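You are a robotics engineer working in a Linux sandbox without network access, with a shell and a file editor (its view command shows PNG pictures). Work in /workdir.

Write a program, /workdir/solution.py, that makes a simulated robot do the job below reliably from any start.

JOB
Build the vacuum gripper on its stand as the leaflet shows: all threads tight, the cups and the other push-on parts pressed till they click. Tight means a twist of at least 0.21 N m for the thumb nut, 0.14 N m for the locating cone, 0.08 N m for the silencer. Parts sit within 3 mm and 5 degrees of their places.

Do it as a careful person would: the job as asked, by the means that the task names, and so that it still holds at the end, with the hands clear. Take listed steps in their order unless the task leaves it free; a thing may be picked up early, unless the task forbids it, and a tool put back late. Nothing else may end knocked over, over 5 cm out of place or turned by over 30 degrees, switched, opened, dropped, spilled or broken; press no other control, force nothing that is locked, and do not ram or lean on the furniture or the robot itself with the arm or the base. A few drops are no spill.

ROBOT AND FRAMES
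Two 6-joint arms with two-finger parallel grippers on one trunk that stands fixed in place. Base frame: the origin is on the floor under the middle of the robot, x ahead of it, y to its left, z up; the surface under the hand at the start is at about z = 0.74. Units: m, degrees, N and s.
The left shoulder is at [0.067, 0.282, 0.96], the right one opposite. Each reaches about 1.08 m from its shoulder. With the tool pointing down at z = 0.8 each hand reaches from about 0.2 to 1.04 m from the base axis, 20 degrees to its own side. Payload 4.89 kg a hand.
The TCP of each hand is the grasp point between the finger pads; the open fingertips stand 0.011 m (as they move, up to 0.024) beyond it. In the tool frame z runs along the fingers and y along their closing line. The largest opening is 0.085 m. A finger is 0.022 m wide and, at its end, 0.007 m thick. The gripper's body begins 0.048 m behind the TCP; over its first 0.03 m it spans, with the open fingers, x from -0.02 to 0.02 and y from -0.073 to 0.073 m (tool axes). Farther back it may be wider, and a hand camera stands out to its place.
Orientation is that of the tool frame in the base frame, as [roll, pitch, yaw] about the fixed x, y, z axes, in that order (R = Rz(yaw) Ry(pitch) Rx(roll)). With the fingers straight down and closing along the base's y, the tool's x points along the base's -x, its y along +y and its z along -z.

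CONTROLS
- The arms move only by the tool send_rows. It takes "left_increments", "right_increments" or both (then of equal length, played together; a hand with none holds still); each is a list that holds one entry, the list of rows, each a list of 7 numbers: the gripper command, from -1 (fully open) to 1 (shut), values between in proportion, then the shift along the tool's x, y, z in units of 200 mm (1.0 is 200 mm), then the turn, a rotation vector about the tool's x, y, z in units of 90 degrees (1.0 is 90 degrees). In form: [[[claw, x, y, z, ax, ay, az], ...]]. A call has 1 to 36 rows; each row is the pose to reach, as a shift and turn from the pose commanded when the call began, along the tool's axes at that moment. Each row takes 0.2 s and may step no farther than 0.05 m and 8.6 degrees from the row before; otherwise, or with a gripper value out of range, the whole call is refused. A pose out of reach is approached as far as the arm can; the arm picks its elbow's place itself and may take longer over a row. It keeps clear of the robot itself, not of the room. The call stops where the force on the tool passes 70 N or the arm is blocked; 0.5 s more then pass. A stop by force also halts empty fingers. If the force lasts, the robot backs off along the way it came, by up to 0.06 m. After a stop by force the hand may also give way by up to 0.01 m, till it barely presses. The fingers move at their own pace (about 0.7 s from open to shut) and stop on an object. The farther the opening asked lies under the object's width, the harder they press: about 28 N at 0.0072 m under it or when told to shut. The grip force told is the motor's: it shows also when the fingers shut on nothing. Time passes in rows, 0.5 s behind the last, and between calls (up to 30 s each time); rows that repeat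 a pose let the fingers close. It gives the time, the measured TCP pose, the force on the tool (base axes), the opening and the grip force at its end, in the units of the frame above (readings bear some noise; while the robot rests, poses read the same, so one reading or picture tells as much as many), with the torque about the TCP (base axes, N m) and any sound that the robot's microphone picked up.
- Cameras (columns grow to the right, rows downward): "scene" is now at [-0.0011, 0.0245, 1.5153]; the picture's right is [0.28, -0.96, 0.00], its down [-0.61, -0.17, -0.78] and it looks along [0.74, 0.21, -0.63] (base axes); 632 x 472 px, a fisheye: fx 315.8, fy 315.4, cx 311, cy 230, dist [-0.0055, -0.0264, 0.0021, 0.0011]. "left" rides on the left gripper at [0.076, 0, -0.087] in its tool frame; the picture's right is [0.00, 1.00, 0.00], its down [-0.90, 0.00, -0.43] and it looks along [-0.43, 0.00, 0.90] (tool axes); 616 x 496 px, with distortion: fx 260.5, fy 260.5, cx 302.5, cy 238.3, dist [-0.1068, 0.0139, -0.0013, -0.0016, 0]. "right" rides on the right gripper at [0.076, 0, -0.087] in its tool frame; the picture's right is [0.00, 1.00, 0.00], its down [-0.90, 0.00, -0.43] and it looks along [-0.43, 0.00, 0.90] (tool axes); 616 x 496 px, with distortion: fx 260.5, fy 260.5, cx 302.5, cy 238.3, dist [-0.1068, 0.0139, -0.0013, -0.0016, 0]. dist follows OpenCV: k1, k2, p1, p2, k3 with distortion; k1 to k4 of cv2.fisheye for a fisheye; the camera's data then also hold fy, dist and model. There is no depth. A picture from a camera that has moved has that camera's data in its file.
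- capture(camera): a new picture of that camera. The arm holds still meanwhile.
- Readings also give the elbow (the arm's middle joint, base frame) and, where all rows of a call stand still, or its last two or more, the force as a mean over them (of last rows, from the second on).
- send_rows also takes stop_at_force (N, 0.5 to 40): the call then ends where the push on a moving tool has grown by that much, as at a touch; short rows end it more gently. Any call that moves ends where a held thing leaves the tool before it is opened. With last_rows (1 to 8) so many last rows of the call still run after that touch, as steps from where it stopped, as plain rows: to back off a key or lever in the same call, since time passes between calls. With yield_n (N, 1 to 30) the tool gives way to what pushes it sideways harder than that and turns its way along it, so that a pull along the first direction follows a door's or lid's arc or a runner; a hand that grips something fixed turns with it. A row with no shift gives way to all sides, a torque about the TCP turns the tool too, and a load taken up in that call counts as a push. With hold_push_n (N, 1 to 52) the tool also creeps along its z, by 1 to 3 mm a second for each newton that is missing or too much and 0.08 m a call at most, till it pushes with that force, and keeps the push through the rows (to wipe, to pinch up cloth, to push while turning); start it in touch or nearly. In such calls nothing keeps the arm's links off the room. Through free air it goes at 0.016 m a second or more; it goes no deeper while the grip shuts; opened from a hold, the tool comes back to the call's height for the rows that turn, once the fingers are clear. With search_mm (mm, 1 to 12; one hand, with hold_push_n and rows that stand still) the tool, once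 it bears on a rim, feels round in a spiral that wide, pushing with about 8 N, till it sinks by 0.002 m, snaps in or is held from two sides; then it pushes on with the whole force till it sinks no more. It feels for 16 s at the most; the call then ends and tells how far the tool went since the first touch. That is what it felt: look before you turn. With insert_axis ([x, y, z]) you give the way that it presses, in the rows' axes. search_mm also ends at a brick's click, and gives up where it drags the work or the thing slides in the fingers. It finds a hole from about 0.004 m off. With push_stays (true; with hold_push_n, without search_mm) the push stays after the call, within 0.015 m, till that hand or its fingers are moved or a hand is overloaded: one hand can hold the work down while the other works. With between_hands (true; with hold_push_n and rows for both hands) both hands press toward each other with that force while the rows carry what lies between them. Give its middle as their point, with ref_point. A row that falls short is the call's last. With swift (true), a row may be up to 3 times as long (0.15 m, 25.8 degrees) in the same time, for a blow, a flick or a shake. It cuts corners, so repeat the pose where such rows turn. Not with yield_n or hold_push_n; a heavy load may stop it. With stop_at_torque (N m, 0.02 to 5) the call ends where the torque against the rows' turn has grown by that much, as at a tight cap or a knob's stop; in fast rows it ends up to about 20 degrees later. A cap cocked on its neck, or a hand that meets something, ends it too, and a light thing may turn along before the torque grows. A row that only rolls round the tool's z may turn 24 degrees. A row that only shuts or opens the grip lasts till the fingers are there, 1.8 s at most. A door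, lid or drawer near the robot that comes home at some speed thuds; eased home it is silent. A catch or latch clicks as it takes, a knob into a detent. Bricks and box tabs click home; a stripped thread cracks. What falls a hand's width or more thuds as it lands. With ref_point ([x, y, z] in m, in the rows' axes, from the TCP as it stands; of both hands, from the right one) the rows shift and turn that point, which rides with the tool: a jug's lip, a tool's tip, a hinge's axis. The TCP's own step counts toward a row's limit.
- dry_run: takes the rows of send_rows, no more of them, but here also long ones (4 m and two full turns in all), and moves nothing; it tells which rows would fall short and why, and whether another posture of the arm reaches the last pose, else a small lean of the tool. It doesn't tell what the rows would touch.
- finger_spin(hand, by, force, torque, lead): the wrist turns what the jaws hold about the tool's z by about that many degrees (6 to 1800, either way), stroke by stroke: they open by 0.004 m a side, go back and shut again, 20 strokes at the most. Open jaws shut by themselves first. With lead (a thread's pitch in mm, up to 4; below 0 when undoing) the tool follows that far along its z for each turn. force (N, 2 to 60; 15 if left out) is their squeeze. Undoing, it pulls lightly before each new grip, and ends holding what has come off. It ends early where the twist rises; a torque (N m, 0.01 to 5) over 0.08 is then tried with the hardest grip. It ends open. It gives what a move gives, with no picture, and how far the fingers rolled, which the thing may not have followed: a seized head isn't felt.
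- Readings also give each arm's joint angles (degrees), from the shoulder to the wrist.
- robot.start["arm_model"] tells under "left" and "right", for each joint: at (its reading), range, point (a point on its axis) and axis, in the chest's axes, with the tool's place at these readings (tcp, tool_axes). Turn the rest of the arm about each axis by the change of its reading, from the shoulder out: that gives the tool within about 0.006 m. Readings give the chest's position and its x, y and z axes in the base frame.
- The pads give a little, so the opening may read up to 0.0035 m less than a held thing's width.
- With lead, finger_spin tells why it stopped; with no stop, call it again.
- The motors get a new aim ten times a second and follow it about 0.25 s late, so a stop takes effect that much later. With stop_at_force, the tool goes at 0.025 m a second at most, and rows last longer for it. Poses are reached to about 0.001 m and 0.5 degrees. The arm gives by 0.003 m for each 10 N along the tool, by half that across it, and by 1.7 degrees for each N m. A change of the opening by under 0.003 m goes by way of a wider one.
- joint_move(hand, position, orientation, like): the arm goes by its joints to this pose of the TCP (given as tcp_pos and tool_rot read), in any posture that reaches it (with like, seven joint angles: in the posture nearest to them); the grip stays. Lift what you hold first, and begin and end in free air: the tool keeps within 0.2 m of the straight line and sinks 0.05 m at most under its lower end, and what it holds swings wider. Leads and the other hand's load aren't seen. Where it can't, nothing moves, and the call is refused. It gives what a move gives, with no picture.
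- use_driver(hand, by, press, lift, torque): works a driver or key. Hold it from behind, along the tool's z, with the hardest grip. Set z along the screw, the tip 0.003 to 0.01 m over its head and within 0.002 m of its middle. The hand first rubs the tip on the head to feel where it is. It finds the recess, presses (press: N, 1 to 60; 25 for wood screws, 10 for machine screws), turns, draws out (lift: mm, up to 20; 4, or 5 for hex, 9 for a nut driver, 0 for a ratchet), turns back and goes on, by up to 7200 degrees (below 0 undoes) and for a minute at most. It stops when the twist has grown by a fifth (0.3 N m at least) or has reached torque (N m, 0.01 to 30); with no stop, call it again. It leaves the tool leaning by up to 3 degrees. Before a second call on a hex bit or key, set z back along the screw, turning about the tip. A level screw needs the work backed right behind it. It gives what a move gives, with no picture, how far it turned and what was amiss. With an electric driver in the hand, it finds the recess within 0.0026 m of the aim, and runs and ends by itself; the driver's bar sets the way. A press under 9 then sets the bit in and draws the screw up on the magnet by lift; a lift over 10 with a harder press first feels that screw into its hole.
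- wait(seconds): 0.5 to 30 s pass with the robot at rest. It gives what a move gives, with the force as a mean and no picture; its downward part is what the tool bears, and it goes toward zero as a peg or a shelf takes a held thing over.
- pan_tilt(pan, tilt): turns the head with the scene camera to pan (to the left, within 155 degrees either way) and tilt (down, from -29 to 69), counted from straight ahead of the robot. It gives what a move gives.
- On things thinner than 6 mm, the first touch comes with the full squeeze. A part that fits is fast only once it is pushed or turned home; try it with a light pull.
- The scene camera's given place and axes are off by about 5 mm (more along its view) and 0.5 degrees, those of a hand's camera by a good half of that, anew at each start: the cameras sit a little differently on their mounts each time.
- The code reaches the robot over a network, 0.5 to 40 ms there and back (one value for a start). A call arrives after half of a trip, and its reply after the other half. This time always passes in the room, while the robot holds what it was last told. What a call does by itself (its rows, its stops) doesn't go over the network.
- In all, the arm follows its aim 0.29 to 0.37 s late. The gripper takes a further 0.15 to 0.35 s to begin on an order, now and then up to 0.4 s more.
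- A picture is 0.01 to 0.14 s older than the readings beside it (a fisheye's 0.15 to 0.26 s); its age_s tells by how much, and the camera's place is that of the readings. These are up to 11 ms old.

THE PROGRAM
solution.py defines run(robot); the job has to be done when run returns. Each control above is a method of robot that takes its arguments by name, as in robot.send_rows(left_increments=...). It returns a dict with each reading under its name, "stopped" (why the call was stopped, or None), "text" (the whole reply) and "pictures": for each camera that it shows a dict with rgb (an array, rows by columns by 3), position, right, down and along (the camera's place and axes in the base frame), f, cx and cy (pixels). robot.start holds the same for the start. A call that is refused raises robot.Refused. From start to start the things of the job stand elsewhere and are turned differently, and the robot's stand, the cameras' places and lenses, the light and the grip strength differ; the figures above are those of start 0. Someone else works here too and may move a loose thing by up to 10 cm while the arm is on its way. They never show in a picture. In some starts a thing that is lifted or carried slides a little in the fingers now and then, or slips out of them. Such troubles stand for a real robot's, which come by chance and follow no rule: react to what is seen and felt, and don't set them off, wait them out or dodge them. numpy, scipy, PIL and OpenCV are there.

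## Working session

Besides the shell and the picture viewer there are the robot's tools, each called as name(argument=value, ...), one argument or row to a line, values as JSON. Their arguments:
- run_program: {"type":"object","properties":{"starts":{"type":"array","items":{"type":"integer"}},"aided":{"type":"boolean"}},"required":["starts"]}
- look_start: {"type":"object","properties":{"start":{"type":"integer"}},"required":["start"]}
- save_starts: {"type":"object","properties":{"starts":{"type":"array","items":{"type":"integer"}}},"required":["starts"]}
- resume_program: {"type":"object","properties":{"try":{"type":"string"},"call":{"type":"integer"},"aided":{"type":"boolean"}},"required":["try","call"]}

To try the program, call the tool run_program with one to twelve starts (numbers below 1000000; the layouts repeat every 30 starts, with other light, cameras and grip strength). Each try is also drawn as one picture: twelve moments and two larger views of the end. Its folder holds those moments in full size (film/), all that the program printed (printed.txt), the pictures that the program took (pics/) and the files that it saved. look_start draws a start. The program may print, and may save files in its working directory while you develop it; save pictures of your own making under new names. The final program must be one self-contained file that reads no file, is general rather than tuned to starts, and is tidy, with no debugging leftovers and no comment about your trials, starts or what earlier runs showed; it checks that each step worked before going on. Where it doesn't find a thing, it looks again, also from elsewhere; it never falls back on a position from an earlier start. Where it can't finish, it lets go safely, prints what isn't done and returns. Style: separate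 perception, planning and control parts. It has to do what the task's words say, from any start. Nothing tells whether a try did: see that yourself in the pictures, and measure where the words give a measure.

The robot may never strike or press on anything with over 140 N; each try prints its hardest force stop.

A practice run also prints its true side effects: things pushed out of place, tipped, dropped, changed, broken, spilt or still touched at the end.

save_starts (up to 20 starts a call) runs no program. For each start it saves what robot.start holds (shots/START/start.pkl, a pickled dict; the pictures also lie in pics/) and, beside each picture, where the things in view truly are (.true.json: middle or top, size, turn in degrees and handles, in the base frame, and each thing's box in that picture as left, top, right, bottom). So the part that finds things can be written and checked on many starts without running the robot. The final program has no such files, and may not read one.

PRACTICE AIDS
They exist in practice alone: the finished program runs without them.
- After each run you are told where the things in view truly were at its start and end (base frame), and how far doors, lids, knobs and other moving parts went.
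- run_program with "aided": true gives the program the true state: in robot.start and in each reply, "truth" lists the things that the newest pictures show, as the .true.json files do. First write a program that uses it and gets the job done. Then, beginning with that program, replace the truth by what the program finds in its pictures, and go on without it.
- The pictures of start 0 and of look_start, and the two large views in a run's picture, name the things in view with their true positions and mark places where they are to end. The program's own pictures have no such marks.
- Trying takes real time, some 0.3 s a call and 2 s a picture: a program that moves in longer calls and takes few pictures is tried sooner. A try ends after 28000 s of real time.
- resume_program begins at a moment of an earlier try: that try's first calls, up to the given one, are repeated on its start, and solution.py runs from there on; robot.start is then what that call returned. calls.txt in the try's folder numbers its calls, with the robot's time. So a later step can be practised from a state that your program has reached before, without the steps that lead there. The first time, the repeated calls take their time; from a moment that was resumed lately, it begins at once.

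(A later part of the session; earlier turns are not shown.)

```bash
cd /workdir; cat p/d_planning.py
```

```text
# ======================================================================================
# Planning
# ======================================================================================

FINGER_ROOM = 0.009     # how much wider than a part the fingers open
LOOSE_TOP = 0.08        # an empty hand travels above the tallest loose part


class Relief:
    """The height of the things above each spot of the bench."""

    CELL, CORNER, SHAPE = 0.002, np.array([0.3, -0.95]), (560, 950)

    def __init__(self, things):
        self.heights, self._widened = np.full(self.SHAPE, TABLE, np.float32), {}
        for thing in things:
            cells = np.unravel_index(self.cells(thing.hull), self.SHAPE)
            window = tuple(slice(max(index.min() - 8, 0), min(index.max() + 9, size)) for index, size in zip(cells, self.SHAPE))
            x, y = np.mgrid[window] * self.CELL + self.CORNER[:, None, None]
            tops = 2 - thing.depth(np.dstack([x, y, np.full(x.shape, 2.0)]), -UP)
            self.heights[window] = np.maximum(self.heights[window], tops)

    def cells(self, points):
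        row, column = (np.clip((points[..., k] - self.CORNER[k]) / self.CELL + 0.5, 0, self.SHAPE[k] - 1).astype(np.int32) for k in (0, 1))
        return row * self.SHAPE[1] + column

    def tops(self, cells, margin):
        """The height of the tallest thing within the margin of each cell."""
        if margin not in self._widened:
            size = 2 * round(margin / self.CELL) + 1
            self._widened[margin] = cv2.dilate(self.heights, cv2.getStructuringElement(cv2.MORPH_ELLIPSE, (size, size)))
        return self._widened[margin].take(cells)

    def overlap(self, points, margin):
        """By how much each set of points has to rise to clear all that lies within the margin beside it."""
        return (self.tops(self.cells(points), margin) - points[..., 2]).max(-1)

    def room(self, points):
        """The level distance from each point to the nearest thing."""
        return cv2.distanceTransform((self.heights <= TABLE + MM).astype(np.uint8), cv2.DIST_L2, 5).take(self.cells(points)) * self.CELL


@functools.cache
def hand_points(gap):
    """Points on the hand's outline, closest together at the fingertips."""
    points = []
    for box in gripper(gap) + CAMERA_HOUSING:
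        step = 0.004 if box.high[2] > 0 else 0.008
        axes = [np.linspace(low, high, math.ceil((high - low) / step) + 1) for low, high in zip(box.low, box.high)]
        lattice = np.stack(np.meshgrid(*axes), axis=-1).reshape(-1, 3)
        points.append(lattice[np.isclose(lattice, box.high).any(1) | np.isclose(lattice, box.low)[:, :2].any(1)])
    return np.vstack(points)


def way_up(tool):
    """The steepest way up that keeps the fingers beside what is between them, per unit of height."""
    way = UP - tool[2, 1] * tool[:3, 1]
    return way / way[2]


@dataclass(frozen=True)
class Grip:
    """One way of holding a part that rests at `tilt`. The closing line is turned by `turn` about the part's axis,
    and the tool by `pitch` about the closing line, counted from coming down along that axis.
    A `shallow` grip on a lying part leaves the hand room to lean."""
    kind: Kind
    side: str
    tilt: float
    turn: float
    pitch: float
    shallow: bool = False

    @property
    def width(self):
        return 2 * self.kind.high[0] if self.turn % 180 else self.kind.width

    @property
    def opening(self):
        return min(self.width + FINGER_ROOM, FULL_OPENING)

    def tool(self):
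        """The tool in the part's frame, with the fingertips clear of the bench."""
        kind, tip = self.kind, fingertip(self.width)
        tool = tool_pose((0, 0, 0), self.turn, self.pitch) @ frame((0, 0, 0.008 - tip))
        corners = apply(tool, [(x, 0, tip) for x in (-0.011, 0.011)])
        foot = max(kind.grip - 0.004, 0.003) if self.tilt else kind.grip
        along = (foot - corners[:, 2].min() if abs(self.pitch) <= 90 else kind.high[2] - 0.005 - corners[:, 2].max()) * UP
        down = tool_pose((0, 0, 0), self.turn, math.copysign(min(self.tilt, 90), self.pitch))[:3, 2]
        deepest = kind.middle @ down + 0.0035 if self.shallow else (kind.hull @ down).max() - 0.0025
        too_deep = ((corners + along) @ down).max() - deepest
        return shifted(tool, along - max(too_deep, 0) * down)

    def slant(self, tilt):
        """How far the tool is from upright while the part is at this tilt."""
        return abs(abs(self.pitch) - abs(tilt))


@functools.cache
def grips_for(kind, tilt=0):
    turns = (0,) if kind.round else (90, 270) if tilt else (0, 180)
    grips = [Grip(kind, side, tilt, turn, pitch) for side in SIDES for turn in turns for pitch in range(-175, 181, 5)]
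    if kind.round and tilt % 180:
        grips += [Grip(kind, side, tilt, 0, pitch, True) for side in SIDES for pitch in range(-120, 121, 10) if abs(pitch) >= 60]
    return [grip for grip in grips if grip.slant(tilt) <= 60 and grip.width < FULL_OPENING - 0.004]


def grips_on(part):
    return grips_for(part.kind, min(map(abs, part.kind.tilts), key=lambda tilt: abs(tilt - part.tilt)))


def alike(kind, pose):
    """The poses in which a part looks the same."""
    level = heading(np.cross(UP, pose[:3, 2]) @ pose[:3, :3])
    turns = level + np.arange(0, 360, 6) if kind.round else (0, 180) if kind is CROSS_ARM else (0,)
    poses = np.array([pose @ frame(turn=(0, 0, turn)) for turn in turns])
    return np.vstack([poses, poses @ kind.end_for_end]) if kind is SPRING and pose[2, 2] < 0.7 else poses


@dataclass
class Move:
    """A part goes from `start` to `goal` in one grip: to the seat of `step`, or else to a spot on the bench."""
    part: Thing
    grip: Grip
    start: np.ndarray
    goal: np.ndarray
    cost: float
    step: Step = None


def first_move(plans, parts):
    return next((move for plan in plans for part in parts if (move := plan(part))), None)


def best_move(moves):
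    return min(filter(None, moves), key=lambda move: move.cost, default=None)


def least_cost(ways):
    return min((cost for cost, _ in ways.values()), default=np.inf)


def cheapest(ways, extra=lambda grip: 0):
    """The few cheapest ways of each hand."""
    ranked = sorted(ways, key=lambda grip: ways[grip][0] + extra(grip))
    return {grip: ways[grip] for side in SIDES for grip in [grip for grip in ranked if grip.side == side][:4]}


class Planner:
    """Chooses what to move next, with which hand and grip, and where to."""

    DETOUR = 4.0    # the cost of setting a part down once more

    def __init__(self, arms, scene):
        self.arms, self.scene = arms, scene
        self.failed = []
        self.site_clear = False

    def move_for(self, step):
        """The next move toward getting a step done. Fallen parts come first, then those that are in the way."""
        fallen = sorted((part for part in self.scene.loose if not part.standing), key=lambda part: -part.middle[2])
        move = first_move((self.right_up, self.unblock), fallen)
        if move or step in self.scene.built:
            return move or self.in_place(step)
        if not self.site_clear:
            move = first_move((self.aside, self.unblock), [part for part in self.scene.loose if self.in_the_way(part)])
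            self.site_clear = move is None
        parts = [part for part in self.scene.loose if part.kind is step.kind and part.standing]
        parts.sort(key=lambda part: distance(part.pose, self.scene.seat(step)))
        return move or first_move((lambda part: self.to_seat(part, step), self.unblock), parts)

    def ways(self, pose, relief, grips, step=None):
        """For each grip that works on a part at this pose: its cost, and the pose that the part counts as having."""
        threaded, found = step is not None and step.joint == "thread", {}
        grips = [grip for grip in grips if not (threaded and grip.pitch)]
        poses = alike(grips[0].kind, pose) if grips else None
        for grip in grips:
            arm, tools = self.arms[grip.side], poses @ grip.tool
            slant, lean = np.degrees(np.arccos(np.clip(-tools[:, 2, 2], -1, 1))), abs(tools[:, 2, 1])
            slack, roll = np.minimum(arm.slack(tools), arm.slack(raised(tools, 0.05)) + 0.003), arm.roll(tools)
            costs = (slant / (20 if step else 30)) ** 2 + 5 * lean + 3 * grip.shallow + np.clip(1 - slack / 0.02, 0, 1) * 2
            costs += abs(roll - 150) / 100 if threaded else (roll / 170) ** 4 * 0.5 + abs(roll) / 900
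            for side, tool in self.failed:
                costs += 2 * (side == grip.side) * (np.linalg.norm((tools - tool)[:, :3] * (1, 1, 1, 20), axis=(1, 2)) < 0.6)
            usable = (slant < 62) & (lean < 0.6) & (slack > 0.003) & (abs(roll) < arm.ROLL_LIMIT) & (tools[:, 1, 3] * arm.outward > -0.3)
            costs[~usable] = np.inf
            index, settled = np.argsort(costs)[:usable.sum()], []
            while len(index) and costs[index[0]] < costs[settled].min(initial=np.inf):
                batch, index = index[:8], index[8:]
                costs[batch] += self.crowding(grip, tools[batch], relief)
                settled += list(batch)
            best = min(settled, key=costs.__getitem__, default=0)
            if np.isfinite(costs[best]) and self.slips_over(grip, poses[best]):
                found[grip] = float(costs[best]), poses[best]
        return found

    def crowding(self, grip, tools, relief):
        """The cost of bringing the open hand so near to other things."""
        points = hand_points(grip.opening)
        hand = apply_each(tools, points)
        cells = relief.cells(hand)
        overlaps = [relief.tops(cells, margin) - hand[..., 2] for margin in (0.002, 0.004, 0.008, 0.014)]
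        costs = sum(np.where(overlap.max(1) > -0.001, cost, 0) for overlap, cost in zip(overlaps, (np.inf, 3, 1, 0.3)))
        costs += 2 * (overlaps[-1][:, points[:, 2] < -0.05].max(1) > -0.012)
        return costs + np.where(relief.overlap(self.arms[grip.side].underside(tools), 0.014) > -0.005, np.inf, 0)

    @staticmethod
    def slips_over(grip, pose):
        """Whether the open hand comes down over the part without meeting it."""
        tool = pose @ grip.tool
        return np.isinf(Thing(grip.kind, pose).depth(apply(tool, hand_points(grip.opening)), way_up(tool), 0.001)).all()

    def picks(self, part, *ignored):
        return self.ways(part.pose, Relief(self.scene.without(part, *ignored)), grips_on(part))

    def at_seat(self, step, part):
        seat = raised(self.scene.seat(step), 0.007 if step.kind is CROSS_ARM else 0.001)
        return self.ways(seat, Relief(self.scene.without(part)), grips_for(step.kind), step)

    def headroom(self, tool, gap, part):
        """How far the hand can sink from this pose before its fingers meet anything but the part."""
        return -Relief(self.scene.without(part)).overlap(apply(tool, hand_points(round(gap, 3))), 0.002)

    def in_place(self, step):
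        """A grip on a part that is on its pin already."""
        part = self.scene.built[step]
        return best_move(Move(part, grip, shifted(pose, (part.pose - pose)[:3, 3]), pose, cost, step)
                         for grip, (cost, pose) in self.at_seat(step, part).items())

    def to_seat(self, part, step):
        """Brings a part to its seat, or to a spot from which another grip does that better."""
        picks, onward = self.picks(part), self.at_seat(step, part)
        direct = best_move(Move(part, grip, pose, onward[grip][1], cost + onward[grip][0], step)
                           for grip, (cost, pose) in picks.items() if grip in onward)
        if direct and direct.cost < self.DETOUR + least_cost(onward):
            return direct
        return best_move((direct, self.to_bench(part, 0, picks, onward, self.scene.seat(step))))

    def right_up(self, part):
        """Stands a fallen part on the bench, or else lays it where it can be stood up."""
        picks = self.picks(part)
        move = self.to_bench(part, 0, picks)
        if move or len(part.kind.tilts) == 1:
            return move
        tilt = part.kind.tilts[1]
        tipping = {grip: (0, None) for grip in grips_for(part.kind, tilt) if abs(grip.pitch) in (40, 45)}
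        return self.to_bench(part, math.copysign(tilt, part.pose[2, 1]), picks, tipping)

    def aside(self, part, away_from=None):
        """Moves a part to a free spot, if possible one that is handy for its seat."""
        step = next(step for step in STEPS if step.kind is part.kind and step not in self.scene.built)
        picks = self.picks(part)
        return (self.to_bench(part, 0, picks, self.at_seat(step, part), self.scene.seat(step), away_from)
                or self.to_bench(part, 0, picks, away_from=away_from))

    def unblock(self, part):
        """Moves a neighbour that hinders taking a part."""
        others = sorted((other for other in self.scene.loose if other is not part and other.standing), key=lambda other: distance(other.pose, part.pose))
        others = [other for other in others[:6] if distance(other.pose, part.pose) < 0.3]
        others.sort(key=lambda other: -len(self.picks(part, other)))
        if len(self.picks(part, *others)) == len(self.picks(part)):
            return None
        return first_move([lambda other: self.aside(other, part)], others)

    def to_bench(self, part, tilt, picks, onward=None, bound_for=None, away_from=None):
        """The cheapest move to a free spot, from which one of the onward grips can take the part further."""
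        picks = cheapest({grip: way for grip, way in picks.items() if grip.slant(tilt) <= 60}, lambda grip: (grip.slant(tilt) / 30) ** 2)
        if not picks or onward == {}:
            return None
        onward, moves = cheapest(onward or {}), []
        relief = Relief(self.scene.without(part) + self.scene.to_come(part.kind))
        for remoteness, spot in self.spots(part, tilt, relief, (picks, onward), bound_for, away_from):
            puts = self.ways(spot, relief, picks)
            takes = self.ways(spot, relief, onward) if puts else {}
            further = min((cost + onward[grip][0] for grip, (cost, _) in takes.items()), default=np.inf if onward else 0)
            if puts and np.isfinite(further):
                moves.append(best_move(Move(part, grip, picks[grip][1], pose, picks[grip][0] + cost + further + remoteness + self.DETOUR)
                                       for grip, (cost, pose) in puts.items()))
            if len(moves) >= (5 if part.kind.round and not tilt else 20):
                break
        return best_move(moves)

    def spots(self, part, tilt, relief, grip_sets, bound_for, away_from):
        """Free places on the bench, the handiest first, each with its cost."""
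        kind = part.kind
        places = np.array([(x, y, TABLE) for x in np.arange(0.62, 1.0, 0.02) for y in np.arange(-0.7, 0.7, 0.02)])
        room, inland = relief.room(places) - kind.high[1], self.scene.inland(places)
        costs = np.linalg.norm(places - part.middle, axis=1) + 40 * np.maximum(0.06 - room, 0) + 15 * np.maximum(0.1 - inland, 0)
        costs += np.linalg.norm(places - bound_for[:3, 3], axis=1) if bound_for is not None else 0
        tools = tool_poses(np.c_[places + 0.04 * UP, 0 * places])
        for grips in filter(None, grip_sets):
            costs += 40 * np.maximum(0.025 - np.max([self.arms[side].slack(tools) for side in {grip.side for grip in grips}], axis=0), 0)
        usable = (room > 0.015) & (inland > 0.035)
        if away_from is not None:
            usable &= np.linalg.norm(places - away_from.middle, axis=1) > distance(part.pose, away_from.pose) + 0.1
        costs[~usable] = np.inf
        for _ in range(40):
            best = costs.argmin()
            if not np.isfinite(costs[best]):
                return
            for turn in (0,) if kind.round and not tilt else range(0, 360, 30):
                spot = Thing(kind, frame(places[best], (0, 0, turn)) @ kind.resting(tilt))
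                if relief.overlap(spot.footprint, 0.014) < 0 and self.scene.inland(spot.footprint).min() > 0.01:
                    yield costs[best], spot.pose
            costs[np.linalg.norm(places - places[best], axis=1) < 0.03] = np.inf

    def in_the_way(self, part):
        """Whether a loose part would end up under the growing gripper, or be hemmed in by it."""
        if part.kind is BEAM or not part.standing or distance(part.pose, self.scene.stand.pose) > 0.35 + 2 * part.kind.radius:
            return False
        fixed, to_come = self.scene.without(*self.scene.loose), self.scene.to_come(part.kind)
        if Relief(to_come).overlap(part.footprint, 0.008) > 0:
            return True
        later, grips = Relief(fixed + to_come), grips_for(part.kind)
        if least_cost(self.ways(part.pose, later, [grip for grip in grips if not grip.pitch])) < self.DETOUR:
            return False
        return least_cost(self.ways(part.pose, later, grips)) > least_cost(self.ways(part.pose, Relief(fixed), grips)) + self.DETOUR


class Navigator:
    """Chooses one hand's viewpoints and its ways through the air."""

    def __init__(self, arm, scene):
        self.arm, self.scene = arm, scene
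        self.parking = tool_pose((0.45, 0.6 * arm.outward, 1.05), 0)

    def facing(self, place, turn, pitch=0.0):
        """The tool at a place, turned from the arm's own direction."""
        return self.arm.drawn_in(tool_pose(place, self.arm.azimuth(tool_pose(place, 0)) + turn, pitch), 0.01)

    def over_bench(self, attempt):
        """Poses from which the hand sees its half of the bench; other ones at each attempt."""
        outward = self.arm.outward
        if attempt == 0:
            return ([tool_pose((0.76, y * outward, 0.97), 0) for y in (0.55, 0.33, 0.11)]
                    + [tool_pose((0.95, y * outward, 0.96), 0, 18) for y in (0.11, 0.33, 0.55)])
        places = [(0.68, 0.6), (0.68, 0.35), (0.68, 0.1), (0.86, 0.0), (0.88, 0.25), (0.88, 0.5)]
        return [self.facing((x, y * outward, 0.98), 120 * (-1) ** attempt) for x, y in places]

    def round_stand(self):
        place = self.scene.stand.pose[:3, 3] + (-0.035, 0, 0.17)
        return [self.facing(place, turn * self.arm.outward) for turn in (-135, -45, 45, 135)]

    def round_about(self, thing):
        """Poses from which the hand sees a thing closely, from its sides."""
        relief, points = Relief([*self.scene.things, thing]), hand_points(FULL_OPENING)
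        poses = np.array([self.facing(thing.middle + 0.075 * UP, turn, 25) for turn in (-100, -35, 35, 100)])
        for _ in range(3):
            poses[:, 2, 3] += np.maximum(self.lift(poses, points, relief, LOOSE_TOP), 0)
            poses = self.arm.drawn_in(poses, 0.01)
        return poses

    def lift(self, tools, points, relief, floor):
        """By how much each pose has to rise for the wrist and the points on the tool to pass over all things."""
        hand = apply_each(tools, points)
        return np.max([relief.overlap(hand, 0.018) + 0.02, relief.overlap(self.arm.underside(tools), 0.024) + 0.012,
                       TABLE + floor - hand[..., 2].min(1)], axis=0)

    def curve(self, start, goal, bend):
        """Poses from start to goal, on a curve that `bend` draws aside after its start and before its end."""
        ends = np.array([self.arm.coordinates(start), self.arm.coordinates(goal)])
        length = distance(start, goal) + np.linalg.norm(bend, axis=1).sum() / 3
        share = np.linspace(0, 1, 2 + int(max(length / 0.022, abs(ends[1, 3:] - ends[0, 3:]).max() / 7.5)))[:, None]
        rows = (1 - share) * ends[0] + share * ends[1]
        rows[:, :2] += 3 * share * (1 - share) * ((1 - share) * bend[0] + share * bend[1])
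        bearing = np.degrees(np.arctan2(rows[:, 1] - self.arm.base[1], rows[:, 0] - self.arm.base[0]))
        rows[:, 3] += bearing - np.linspace(bearing[0], bearing[-1], len(rows))
        return tool_poses(rows)

    def lifted(self, tools, points, relief, floor, slope):
        """The poses, high enough to pass over all things and no steeper than the slope."""
        along = np.cumsum(np.linalg.norm(np.diff(tools[:, :2, 3], axis=0, prepend=tools[:1, :2, 3]), axis=1))
        least, tools = tools[:, 2, 3].copy(), tools.copy()
        least[1:-1] *= floor > 0
        for _ in range(2):
            reached = self.arm.drawn_in(tools)
            least = np.maximum(least, reached[:, 2, 3] + self.lift(reached, points, relief, floor))
            tools[:, 2, 3] = (least - slope * abs(along - along[:, None])).max(1)
        return self.arm.drawn_in(tools)

    def risk(self, way, load, relief):
        """What carrying risks along a way: more where the load is high, over other things or near the bench's edge."""
        points = apply_each(way, load)
        over_things = relief.tops(relief.cells(points), 0.018).max(1) > TABLE + MM
        exposure = 1 + (points[..., 2].min(1) - TABLE) / 0.02 + 3 * over_things + 200 * np.maximum(0.07 - self.scene.inland(points.mean(1)), 0)
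        beyond_reach = (abs(self.arm.roll(way)) > self.arm.ROLL_LIMIT + 3) | (way[:, 1, 3] * self.arm.outward < -0.32)
        return (exposure + 100 * beyond_reach)[1:] @ np.maximum(np.linalg.norm(np.diff(way[:, :3, 3], axis=0), axis=1), 0.02)

    def route(self, start, goal, gap, part=None, hold=None):
        """Up, across and down: straight with an empty hand, and low over the bare bench with a load."""
        relief, points = Relief(self.scene.without(part)), hand_points(round(gap, 3))[::3]
        if part is None:
            way = self.lifted(self.curve(start, goal, np.zeros((2, 2))), points, relief, LOOSE_TOP, 0.3)
            way = [*way[:-1:2], way[-1]]
        else:
            load, chance = apply(hold, part.kind.hull[::2]), np.random.default_rng(3)
            points, best = np.vstack([points, load]), (np.inf, np.zeros((2, 2)), None)
            for spread in [0, *np.geomspace(0.2, 0.04, 50)]:
                bend = best[1] + spread * chance.normal(size=(2, 2))
                way = self.lifted(self.curve(start, goal, bend), points, relief, 0, 0.7)
                best = min(best, (self.risk(np.array([start, *way, goal]), load, relief), bend, way), key=lambda option: option[0])
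            way = list(best[2])
        up, down = ([*self.arm.drawn_in(line(a, b, 0.025)), b] if np.linalg.norm((a - b)[:3, 3]) > 0.002 else []
                    for a, b in ((start, way[0]), (way[-1], goal)))
        return [*up, *way[1:], way[-1], *down[:-1], goal]
```

```bash
cd /workdir; cat p/a_geometry.py p/b_kit.py
```

```text
"""Builds the vacuum gripper on its stand, step by step as the leaflet shows.

Parts of this file: geometry, the kit, perception, planning, control, the job.
Lengths are in metres (the kit's drawings in millimetres), angles in degrees.
"""
import functools
import itertools
import math
import re
from dataclasses import dataclass, field

import cv2
import numpy as np
from scipy import ndimage
from scipy.spatial.transform import Rotation

# ======================================================================================
# Geometry
# ======================================================================================

MM = 0.001
TABLE = 0.74
UP = np.array([0.0, 0.0, 1.0])
SIDES = "left", "right"


def frame(place=(0, 0, 0), turn=(0, 0, 0)):
    """A 4 x 4 pose from a place and a rotation vector."""
    pose = np.eye(4)
    pose[:3, :3] = cv2.Rodrigues(np.radians(np.array(turn, float)))[0]
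    pose[:3, 3] = place
    return pose


def inverse(pose):
    return np.linalg.inv(pose)


def apply(pose, points):
    return np.asarray(points) @ pose[:3, :3].T + pose[:3, 3]


def apply_each(poses, points):
    return points @ poses[:, :3, :3].transpose(0, 2, 1) + poses[:, None, :3, 3]


def shifted(pose, by):
    return frame(by) @ pose


def raised(pose, by):
    return shifted(pose, by * UP)


def turn_of(pose):
    """The rotation vector of a pose."""
    return Rotation.from_matrix(pose[:3, :3]).as_rotvec(degrees=True)


def wrap(angle):
    return (angle + 180) % 360 - 180


def heading(vector):
    return math.degrees(math.atan2(vector[1], vector[0]))


def distance(a, b):
    """Level distance between two poses."""
    return math.hypot(a[0, 3] - b[0, 3], a[1, 3] - b[1, 3])


def tool_poses(coordinates):
    """Tool poses from rows of x, y, z, yaw, lean and pitch. At yaw 0 the camera is on the robot's side;
    the lean tips the closing line, and a positive pitch points the fingers away from the camera's side."""
    rows = np.reshape(coordinates, (-1, 6))
    poses = np.tile(np.eye(4), (len(rows), 1, 1))
    poses[:, :3, :3] = Rotation.from_euler("ZXY", rows[:, 3:] * (1, 1, -1) + (0, 0, 180), degrees=True).as_matrix()
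    poses[:, :3, 3] = rows[:, :3]
    return poses.reshape(*np.shape(coordinates)[:-1], 4, 4)


def tool_pose(place, yaw, pitch=0.0):
    return tool_poses([*place, yaw, 0, pitch])


def line(start, goal, step, turn=8.0):
    """Poses from start to goal, no farther apart than the step and the turn."""
    change = inverse(start) @ goal
    shift, rotation = change[:3, 3], turn_of(change)
    count = max(1, math.ceil(np.linalg.norm(shift) / step), math.ceil(np.linalg.norm(rotation) / turn))
    return [start @ frame(shift * share, rotation * share) for share in np.arange(1, count + 1) / count]


def fingertip(gap):
    """How far the fingertips stand beyond the TCP at this opening."""
    return math.sqrt(0.0571 ** 2 - (gap / 2 - 0.0054) ** 2) - 0.0324


class Arm:
    """Closed-form reach of one arm, from the model that the robot gives. It takes one pose or a stack of them."""

    ROLL_LIMIT = 171

    def __init__(self, start, side):
        model = start["arm_model"][side]
        points = np.array(model["point"]) + start["chest position"]
        across, along = np.array(model["axis"][1]), np.array(model["axis"][6])
        tcp = np.array(model["tcp"]) + start["chest position"]
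        self.base = points[0]
        self.outward = np.sign(self.base[1])
        self.offset = float((points[6] - points[0]) @ across)
        self.upper = float(np.linalg.norm(np.cross(points[3] - points[1], across)))
        self.fore = float(np.linalg.norm(np.cross(points[4] - points[3], across)))
        self.wrist = float(np.linalg.norm(np.cross(points[6] - points[5], along)))
        self.hand = abs(float((tcp - points[5]) @ along))

    def _wrist(self, tool):
        """The normal of the arm's plane, the wrist's centre, and the way of the link that leads to it."""
        centre = tool[..., :3, 3] - self.hand * tool[..., :3, 2]
        x, y = centre[..., 0] - self.base[0], centre[..., 1] - self.base[1]
        azimuth = np.arctan2(y, x) - np.arcsin(np.clip(self.offset / np.hypot(x, y), -1, 1))
        normal = np.stack([-np.sin(azimuth), np.cos(azimuth), 0 * azimuth], axis=-1)
        link = np.cross(tool[..., :3, 2], normal)
        return normal, centre, link / np.linalg.norm(link, axis=-1, keepdims=True)

    def azimuth(self, tool):
        return heading(self._wrist(tool)[0]) - 90

    def slack(self, tool):
        """By how much the arm could stretch farther."""
        normal, centre, link = self._wrist(tool)
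        return self.upper + self.fore - np.linalg.norm(centre - self.wrist * link - self.offset * normal - self.base, axis=-1)

    def roll(self, tool):
        """The last joint's angle, counted like a yaw."""
        link = self._wrist(tool)[2]
        return np.degrees(np.arctan2(-(link * tool[..., :3, 1]).sum(-1), -(link * tool[..., :3, 0]).sum(-1)))

    def coordinates(self, tool):
        """The row for tool_poses, with the yaw counted the way that the last joint allows."""
        yaw, lean, turn = Rotation.from_matrix(tool[:3, :3]).as_euler("ZXY", degrees=True)
        near = self.azimuth(tool) + self.roll(tool)
        return np.array([*tool[:3, 3], near + wrap(yaw - near), lean, wrap(180 - turn)])

    def drawn_in(self, tool, slack=0.003):
        """The pose, moved toward the arm's base as far as needed to reach it."""
        tool = np.array(tool)
        for _ in range(6):
            inward = (self.base - tool[..., :3, 3]) * (1, 1, 0)
            tool[..., :3, 3] += inward * (np.maximum(slack - self.slack(tool), 0) / np.linalg.norm(inward, axis=-1))[..., None]
        return tool

    def underside(self, tool):
        """Points under the wrist's three housings and the end of the forearm."""
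        normal, centre, link = self._wrist(tool)
        bend = centre - self.wrist * link
        corners = [bend - (self.offset + 0.02) * normal, bend, bend - 0.02 * link, centre, centre + 0.07 * tool[..., :3, 2]]
        spine = np.concatenate([np.linspace(a, b, 4, axis=-2) for a, b in zip(corners, corners[1:])], axis=-2)
        rim = [(0.048 * math.cos(angle), 0.048 * math.sin(angle), -0.04) for angle in np.radians(range(0, 360, 45))]
        return np.concatenate([spine + offset for offset in [(0, 0, -0.058), *rim]], axis=-2)


# ======================================================================================
# The kit: what the things look like, and where the leaflet puts them
# ======================================================================================

class Box:
    """A block with its edges along the axes of its thing."""

    def __init__(self, paint, xs, ys, zs):
        self.paint = paint
        self.low, self.high = np.sort([xs, ys, zs]).T * MM
        self.faces = np.prod(self.high - self.low) / (self.high - self.low)
        self.area = 2 * self.faces.sum()

    def skin(self, count, chance):
        """Random points on the surface, with their normals."""
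        points = chance.uniform(self.low, self.high, (count, 3))
        normals = np.eye(3)[chance.choice(3, count, p=self.faces / self.faces.sum())] * chance.choice([-1, 1], (count, 1))
        return np.where(normals > 0, self.high, np.where(normals < 0, self.low, points)), normals

    def depth(self, eye, rays, grow=0.0):
        """After how many lengths of each ray it enters the solid; infinite for a miss."""
        enter, leave = 0.0, np.inf
        for axis in range(3):
            along = np.where(rays[..., axis] == 0, 1e-9, rays[..., axis])
            a, b = (self.low[axis] - grow - eye[..., axis]) / along, (self.high[axis] + grow - eye[..., axis]) / along
            enter, leave = np.maximum(enter, np.minimum(a, b)), np.minimum(leave, np.maximum(a, b))
        return np.where(enter < leave, enter, np.inf)

    def edges(self, eye):
        """Rows of point, tangent and weight along the edges that face the eye."""
        rows = [np.zeros((0, 7))]
        for axis, first, second in itertools.product(range(3), (0, 1), (0, 1)):
            sides = ((axis + 1) % 3, first), ((axis + 2) % 3, second)
            facing = sum(eye[k] > self.high[k] if upper else eye[k] < self.low[k] for k, upper in sides)
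            if facing:
                count = max(1, int((self.high - self.low)[axis] / 0.003))
                share = np.zeros((count, 3))
                share[:, axis] = (np.arange(count) + 0.5) / count
                for k, upper in sides:
                    share[:, k] = upper
                rows.append(np.c_[self.low + share * (self.high - self.low), np.tile(np.eye(3)[axis], (count, 1)),
                                  np.full(count, 1.0 if facing == 1 else 0.3)])
        return np.vstack(rows)


class Turned:
    """A solid of revolution about an upright axis, from its radii at rising heights."""

    def __init__(self, paint, profile, x=0.0, y=0.0):
        self.paint = paint
        self.axis = np.array([x, y, 0.0]) * MM
        self.profile = np.array([(0, profile[0][1]), *profile, (0, profile[-1][1])], float) * MM
        radius = self.profile[:, 0].max()
        self.low = self.axis + (-radius, -radius, self.profile[0, 1])
        self.high = self.axis + (radius, radius, self.profile[-1, 1])
        self.steps = np.diff(self.profile, axis=0)
        self.area = np.pi * (self.profile[1:, 0] + self.profile[:-1, 0]) @ np.hypot(*self.steps.T)

    def _points(self, radius, height, angle):
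        return self.axis + np.c_[radius * np.cos(angle), radius * np.sin(angle), height + 0 * angle]

    def skin(self, count, chance):
        share = np.linspace(0, 1, 40, endpoint=False)[:, None, None]
        line = (self.profile[:-1] + share * self.steps).transpose(1, 0, 2).reshape(-1, 2)
        swept = np.cumsum(line[:, 0] * np.repeat(np.hypot(*self.steps.T), 40))
        picks = np.searchsorted(swept, (np.arange(count) + chance.random()) / max(count, 1) * swept[-1])
        (radius, height), band = line[picks].T, picks // 40
        angle = 2.39996 * np.arange(count)
        outward, rise = (self.steps[band] / np.hypot(*self.steps[band].T)[:, None]).T
        return self._points(radius, height, angle), np.c_[rise * np.cos(angle), rise * np.sin(angle), -outward]

    def depth(self, eye, rays, grow=0.0):
        x, y, z = np.moveaxis(eye - self.axis, -1, 0)
        dx, dy, dz = np.moveaxis(rays, -1, 0)
        dz = np.where(dz == 0, 1e-9, dz)
        nearest = np.inf
        for (radius, foot), (outward, rise) in zip(self.profile, self.steps):
            if rise > 0:
                a, b = (foot - grow - z) / dz, (foot + rise + grow - z) / dz
                enter, leave = np.maximum(np.minimum(a, b), 0), np.maximum(a, b)
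                slope = outward / (rise + 2 * max(grow, 0))
                wide, widening = radius + grow + slope * (z - foot + max(grow, 0)), slope * dz
                square, linear = dx * dx + dy * dy - widening ** 2, x * dx + y * dy - wide * widening
                constant = x * x + y * y - wide ** 2
                with np.errstate(all="ignore"):
                    side = constant / (np.sqrt(linear ** 2 - square * constant) - linear)
                hit = np.where((square * enter + 2 * linear) * enter + constant < 0, enter, side)
                nearest = np.minimum(nearest, np.where((hit >= enter) & (hit < leave), hit, np.inf))
        return nearest

    def edges(self, eye):
        x, y, z = eye - self.axis
        away, toward = math.hypot(x, y) + 1e-9, math.atan2(y, x)
        rows = [np.zeros((0, 7))]
        for index, (radius, height) in enumerate(self.profile[1:-1], 1):
            angle = np.linspace(0, 2 * np.pi, max(12, int(radius * 4000)), endpoint=False)
            below, above = (rise * (away * np.cos(angle - toward) - radius) > outward * (z - height)
                            for outward, rise in self.steps[index - 1:index + 1])
            angle = angle[below != above]
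            rows.append(np.c_[self._points(radius, height, angle), -np.sin(angle), np.cos(angle), 0 * angle, 1 + 0 * angle])
            outward, rise = self.steps[index]
            cosine = (radius + outward * (z - height) / rise) / away if rise > 0 else 1
            share = np.arange(0.0007, rise, 0.0015) / max(rise, 1e-9)
            for side in (-1, 1) if abs(cosine) < 1 else ():
                angle = toward + side * math.acos(cosine) + 0 * share
                rows.append(np.c_[self._points(radius + share * outward, height + share * rise, angle),
                                  outward * np.cos(angle), outward * np.sin(angle), rise + 0 * angle, 1 + 0 * angle])
        return np.vstack(rows)


def stud(paint, x, y, radius, foot, top):
    return Turned(paint, [(radius, foot), (radius, top - 0.7), (radius - 0.7, top)], x, y)


def hole(x, y, radius, level):
    return Turned("dark", [(radius, level), (radius, level + 0.05)], x, y)


def bore(radius):
    """The mouth of the hole in a part's foot."""
    return hole(0, 0, radius, -0.05)


class Kind:
    """A shape that stands on z = 0. The pads take it across its y, `width` apart, with the fingertips
    `grip` over its foot. `keys` are the solids that tell its two ends apart; `tilts` are those at which it can rest."""

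    def __init__(self, name, solids, keys=(), width=0.0, grip=0.0, tilts=(0, 90, 180)):
        self.name, self.solids, self.keys = name, [*solids, *keys], list(keys)
        self.width, self.grip, self.tilts = width * MM, grip * MM, tilts
        self.round = isinstance(solids[0], Turned)
        self.low = np.min([solid.low for solid in self.solids], axis=0)
        self.high = np.max([solid.high for solid in self.solids], axis=0)
        self.middle = (self.low + self.high) / 2
        self.radius = float(np.linalg.norm(self.high - self.middle))
        self.end_for_end = frame(2 * self.middle, (0, 180, 0))
        self.hull = self.skin(600)[0]
        self.samples = self.skin(round(50 + 1800 * self.radius))

    def skin(self, count):
        """Points on the outside, their normals and their paints."""
        chance, area = np.random.default_rng(0), sum(solid.area for solid in self.solids)
        pieces = []
        for solid in self.solids:
            points, normals = solid.skin(round(count * solid.area / area), chance)
            free = self.depth(points + 0.00002 * normals, normals) > 0
            pieces.append((points[free], normals[free], np.full(free.sum(), list(PAINTS).index(solid.paint))))
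        return [np.concatenate(column) for column in zip(*pieces)]

    def depth(self, eye, rays, grow=0.0):
        return functools.reduce(np.minimum, (solid.depth(eye, rays, grow) for solid in self.solids))

    def resting(self, tilt=0.0):
        """Its pose when it is tilted about its x and lies on z = 0."""
        pose = frame(turn=(tilt, 0, 0)) @ frame(-self.middle * (1, 1, tilt != 0))
        return raised(pose, -apply(pose, self.hull)[:, 2].min())


@dataclass(eq=False)
class Thing:
    kind: Kind
    pose: np.ndarray

    @property
    def middle(self):
        return apply(self.pose, self.kind.middle)

    @property
    def tilt(self):
        return math.degrees(math.acos(np.clip(self.pose[2, 2], -1, 1)))

    @property
    def hull(self):
        return apply(self.pose, self.kind.hull)

    @property
    def footprint(self):
        """Its shadow, just above the bench."""
        return self.hull * (1, 1, 0) + (TABLE + 0.002) * UP

    @property
    def standing(self):
        return self.tilt < 3 and self.pose[2, 3] < TABLE + 0.002

    def depth(self, eye, rays, grow=0.0):
        return self.kind.depth(apply(inverse(self.pose), eye), rays @ self.pose[:3, :3], grow)


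#PAINTS#

STAND = Kind("stand", [
    Box("dark", (-60, 60), (-66, 66), (32.5, 43.5)), Box("teal", (-68.8, 68.8), (-66.7, 66.7), (0, 4.6)),
    Turned("dark", [(35, 4.6), (35, 32.5)]),
], keys=[Turned("steel", [(radius, 43.5), (radius, 57), (radius - 1.4, 57), (radius - 1.4, 59.3)], x, y) for radius, x, y in ((5, -30, -35), (3.5, 30, 35))])
LEAFLET = Kind("leaflet", [Box("paper", (-216, 216), (0, 2), (0, 303))], tilts=(-28,))
PROP = Kind("leaflet's prop", [Box("paper", (-216, 216), (2, 170), (0, 200))])
BEAM = Kind("beam", [
    Box("orange", (-45, 45), (-65, 65), (0, 5.6)), Box("bar", (-160.4, 160.4), (-17.5, 17.5), (5.6, 25.3)),
    *[stud("steel", 88 * side, 0, 3.9, 25.3, 51.1) for side in (-1, 1)],
    *[stud("steel", 144 * side, 0, 3.7, 25.3, 34.9) for side in (-1, 1)],
    *[Box("dark", (x + 14 * side, x + 18.9 * side), (-17.5, 17.5), (25.3, 33.6)) for x in (-88, 88) for side in (-1, 1)],
], keys=[
    hole(-30, -35, 5.5, 5.6), hole(30, 35, 4, 5.6), stud("brass", -18, 50, 4.9, 5.6, 16.6), stud("steel", 18, -50, 3.9, 5.6, 16.6),
    stud("steel", -25, 0, 2.9, 25.3, 35.3), stud("steel", 25, 0, 4.8, 25.3, 35.3),
], width=36, grip=10, tilts=(0,))
CROSS_ARM = Kind("cross arm", [
    Box("blue", (-107.8, 107.8), (-12.9, 12.9), (0, 13.3)), hole(0, 0, 4.7, 13.3),
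    *[Turned("steel", [(5.4, 18), (5.4, 42.7)], 92 * side) for side in (-1, 1)],
    *[stud("brass", 92 * side, 0, 3.1, 42.7, 51.6) for side in (-1, 1)],
    *[Turned("brass", [(9, 13.3), (9, 18)], 92 * side) for side in (-1, 1)],
], width=26, grip=4, tilts=(0, 90, 180))
EJECTOR = Kind("ejector", [Box("red", (-39.6, 39.6), (-14.6, 14.6), (0, 26.7))],
               keys=[stud("brass", -25, 0, 2.9, 26.7, 36.7), stud("steel", 25, 0, 4.7, 26.7, 36.7)], width=30, grip=7, tilts=(0, 90, -90, 180))
NUT = Kind("thumb nut", [Turned("brass", [(9.1, 0), (9.1, 6), (13.4, 6), (13.4, 19)]), hole(0, 0, 4.2, 19), bore(4.2)], width=27.5, grip=4)
SILENCER = Kind("silencer", [Turned("grey", [(10.3, 0), (10.3, 30.7), (8, 39.3)]), bore(3.6)], width=20.7, grip=10)
FILTER = Kind("filter", [Turned("green", [(12.8, 0), (12.8, 28.7), (9, 33)]), bore(5.5)], width=26, grip=7)
PLUG = Kind("plug", [Turned("brass", [(10.2, 0), (10.2, 29.2), (6.5, 32.2), (6.5, 36.9), (7.6, 38.9), (7.6, 41.9), (5.6, 44.9)]), bore(5.5)],
            width=20.7, grip=12)
SENSOR = Kind("sensor", [Turned("yellow", [(8.9, 0), (8.9, 53), (6.9, 55)]), hole(0, 0, 6, 55), bore(4.5)], width=17.7, grip=20)
CONE = Kind("cone", [Turned("white", [(11.9, 0), (11.9, 49.7), (3.9, 69.6)]), bore(4.5)], width=24, grip=24, tilts=(0, 90))
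SPRING = Kind("spring", [Turned("coil", [(8, 0), (8, 23)])], width=17.2, grip=5, tilts=(0, 90))
CUP = Kind("cup", [Turned("dark", [(11.1, 0), (11.1, 5.6), (17.3, 15.2), (10.8, 24.6), (19.5, 28.5), (19.5, 29.5)])],
           width=35.5, grip=7, tilts=(0, 80, 180))


FULL_OPENING = 0.085


def gripper(gap):
    """The hand's outline at this opening, in the tool's frame: the fingers first."""
    half, tip = gap / MM / 2, fingertip(gap) / MM
    pieces = [((-11, 11), (half, half + 7), (tip - 38, tip)), ((-11, 11), (half, half + 13), (tip - 38, tip - 6)),
              ((-14, 14), (half, half + 32), (tip - 52, tip - 38)), ((-20, 20), (min(half, 30), 75), (-95, tip - 50))]
    fingers = [Box("dark", xs, np.multiply(ys, side), zs) for xs, ys, zs in pieces for side in (-1, 1)]
    return fingers + [Box("dark", (-20, 20), (-38, 38), (-97, -48)), Box("dark", (-38, 38), (-38, 38), (-160, -97)),
                      Box("dark", (-56, -30), (-17, 17), (-122, -82))]


CAMERA_HOUSING = [Box("dark", (62, 92), (-25, 25), (-110, -82)), Box("dark", (38, 62), (-20, 20), (-112, -90))]


@dataclass(eq=False)
class Step:
    """One part of the leaflet: it goes to `seat` on the part of the step `host`, over a pin that rises
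    `entry` above the seat. The joint is "rest", "loose", "click" or "thread"."""
    name: str
    kind: Kind
    host: "Step"
    seat: np.ndarray
    joint: str
    entry: float
    torque: float = 0.0
    lead: float = 0.0

    @property
    def squeeze(self):
        """The share of the grip's force. A part that goes on a push-on part is held lightly, lest it lever that off."""
        return 0.5 if self.host and self.host.joint == "click" else 1


def leaflet_steps():
    def step(name, kind, host, place, joint, entry, turn=0, **thread):
        steps.append(Step(name, kind, host, frame(np.array(place) * MM, (0, 0, turn)), joint, entry * MM, **thread))
        return steps[-1]

    steps, ends = [], {"right": 1, "left": -1}
    beam = step("beam", BEAM, None, (0, 0, 45), "rest", 15)
    arms = {end: step(f"{end} cross arm", CROSS_ARM, beam, (88 * sign, 0, 26), "loose", 26, 90) for end, sign in ends.items()}
    for end, sign in ends.items():
        step(f"{end} thumb nut", NUT, beam, (88 * sign, 0, 40), "thread", 12, torque=0.21, lead=1.25)
    ejector = step("ejector", EJECTOR, beam, (0, 0, 26), "click", 10)
    step("silencer", SILENCER, ejector, (-25, 0, 27.5), "thread", 10, torque=0.08, lead=1.0)
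    step("filter", FILTER, ejector, (25, 0, 27.5), "click", 10)
    step("plug", PLUG, beam, (-18, 50, 6), "click", 11)
    step("sensor", SENSOR, beam, (18, -50, 6), "click", 10)
    for end, sign in ends.items():
        step(f"{end} cone", CONE, beam, (144 * sign, 0, 26), "thread", 10, torque=0.14, lead=1.25)
    for kind, height, joint, entry in ((SPRING, 20, "loose", 32), (CUP, 44, "click", 8.5)):
        for (end, arm), number in itertools.product(arms.items(), (1, 2)):
            step(f"{kind.name} {number} on the {end} cross arm", kind, arm, (92 * (-1) ** number, 0, height), joint, entry)
    return steps


STEPS = leaflet_steps()


class Scene:
    """What is known to be where."""

    def __init__(self):
        self.bench = self.stand = None
        self.fixtures, self.loose, self.built = [], [], {}

    @property
    def things(self):
        return [*self.fixtures, *([self.stand] if self.stand else []), *self.built.values(), *self.loose]

    def without(self, *things):
        return [thing for thing in self.things if thing not in things]

    def host(self, step):
        return self.built[step.host] if step.host else self.stand

    def seat(self, step):
        """Where a step's part belongs, also while its host is not yet in place."""
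        if step.host and step.host not in self.built:
            return self.seat(step.host) @ step.seat
        return self.host(step).pose @ step.seat

    def carried_by(self, step):
        """A step's part and all that is built on it."""
        return [self.built[step], *(thing for other in self.built if other.host is step for thing in self.carried_by(other))]

    def to_come(self, before=None):
        """The parts that are still to be built, up to the last of a kind, at their seats."""
        last = max(index for index, step in enumerate(STEPS) if before in (None, step.kind))
        return [Thing(step.kind, self.seat(step)) for step in STEPS[:last + (before is None)] if step not in self.built]

    def lacking(self):
        """The kinds of the parts whose whereabouts are not known."""
        kinds = [step.kind for step in STEPS if step not in self.built]
        for part in self.loose:
            kinds.remove(part.kind)
        return kinds

    def free_seats(self, kind):
        return [step for step in STEPS if step.kind is kind and step not in self.built and step.host in (None, *self.built)]

    def add(self, part):
        """Enters a part: as built if it sits on a free seat's pin."""
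        for step in self.free_seats(part.kind):
            off = inverse(self.seat(step)) @ part.pose
            square = part.kind.round or (abs(off[0, 0]) if part.kind is CROSS_ARM else off[0, 0]) > 0.99
            if square and part.tilt < 7 and math.hypot(*off[:2, 3]) < 0.0025 and -0.005 < off[2, 3] < step.entry - 0.002:
                self.built[step] = part
                return
        self.loose.append(part)

    def forget(self, thing):
        """Counts a part as missing, unless others are built on it."""
        hosts = [step.host for step in self.built]
        self.loose = [part for part in self.loose if part is not thing]
        self.built = {step: part for step, part in self.built.items() if part is not thing or step in hosts}

    def inland(self, points):
        """How far points lie inside the bench's edge."""
        return (self.bench.kind.high - abs(apply(inverse(self.bench.pose), points)))[..., :2].min(-1)
```

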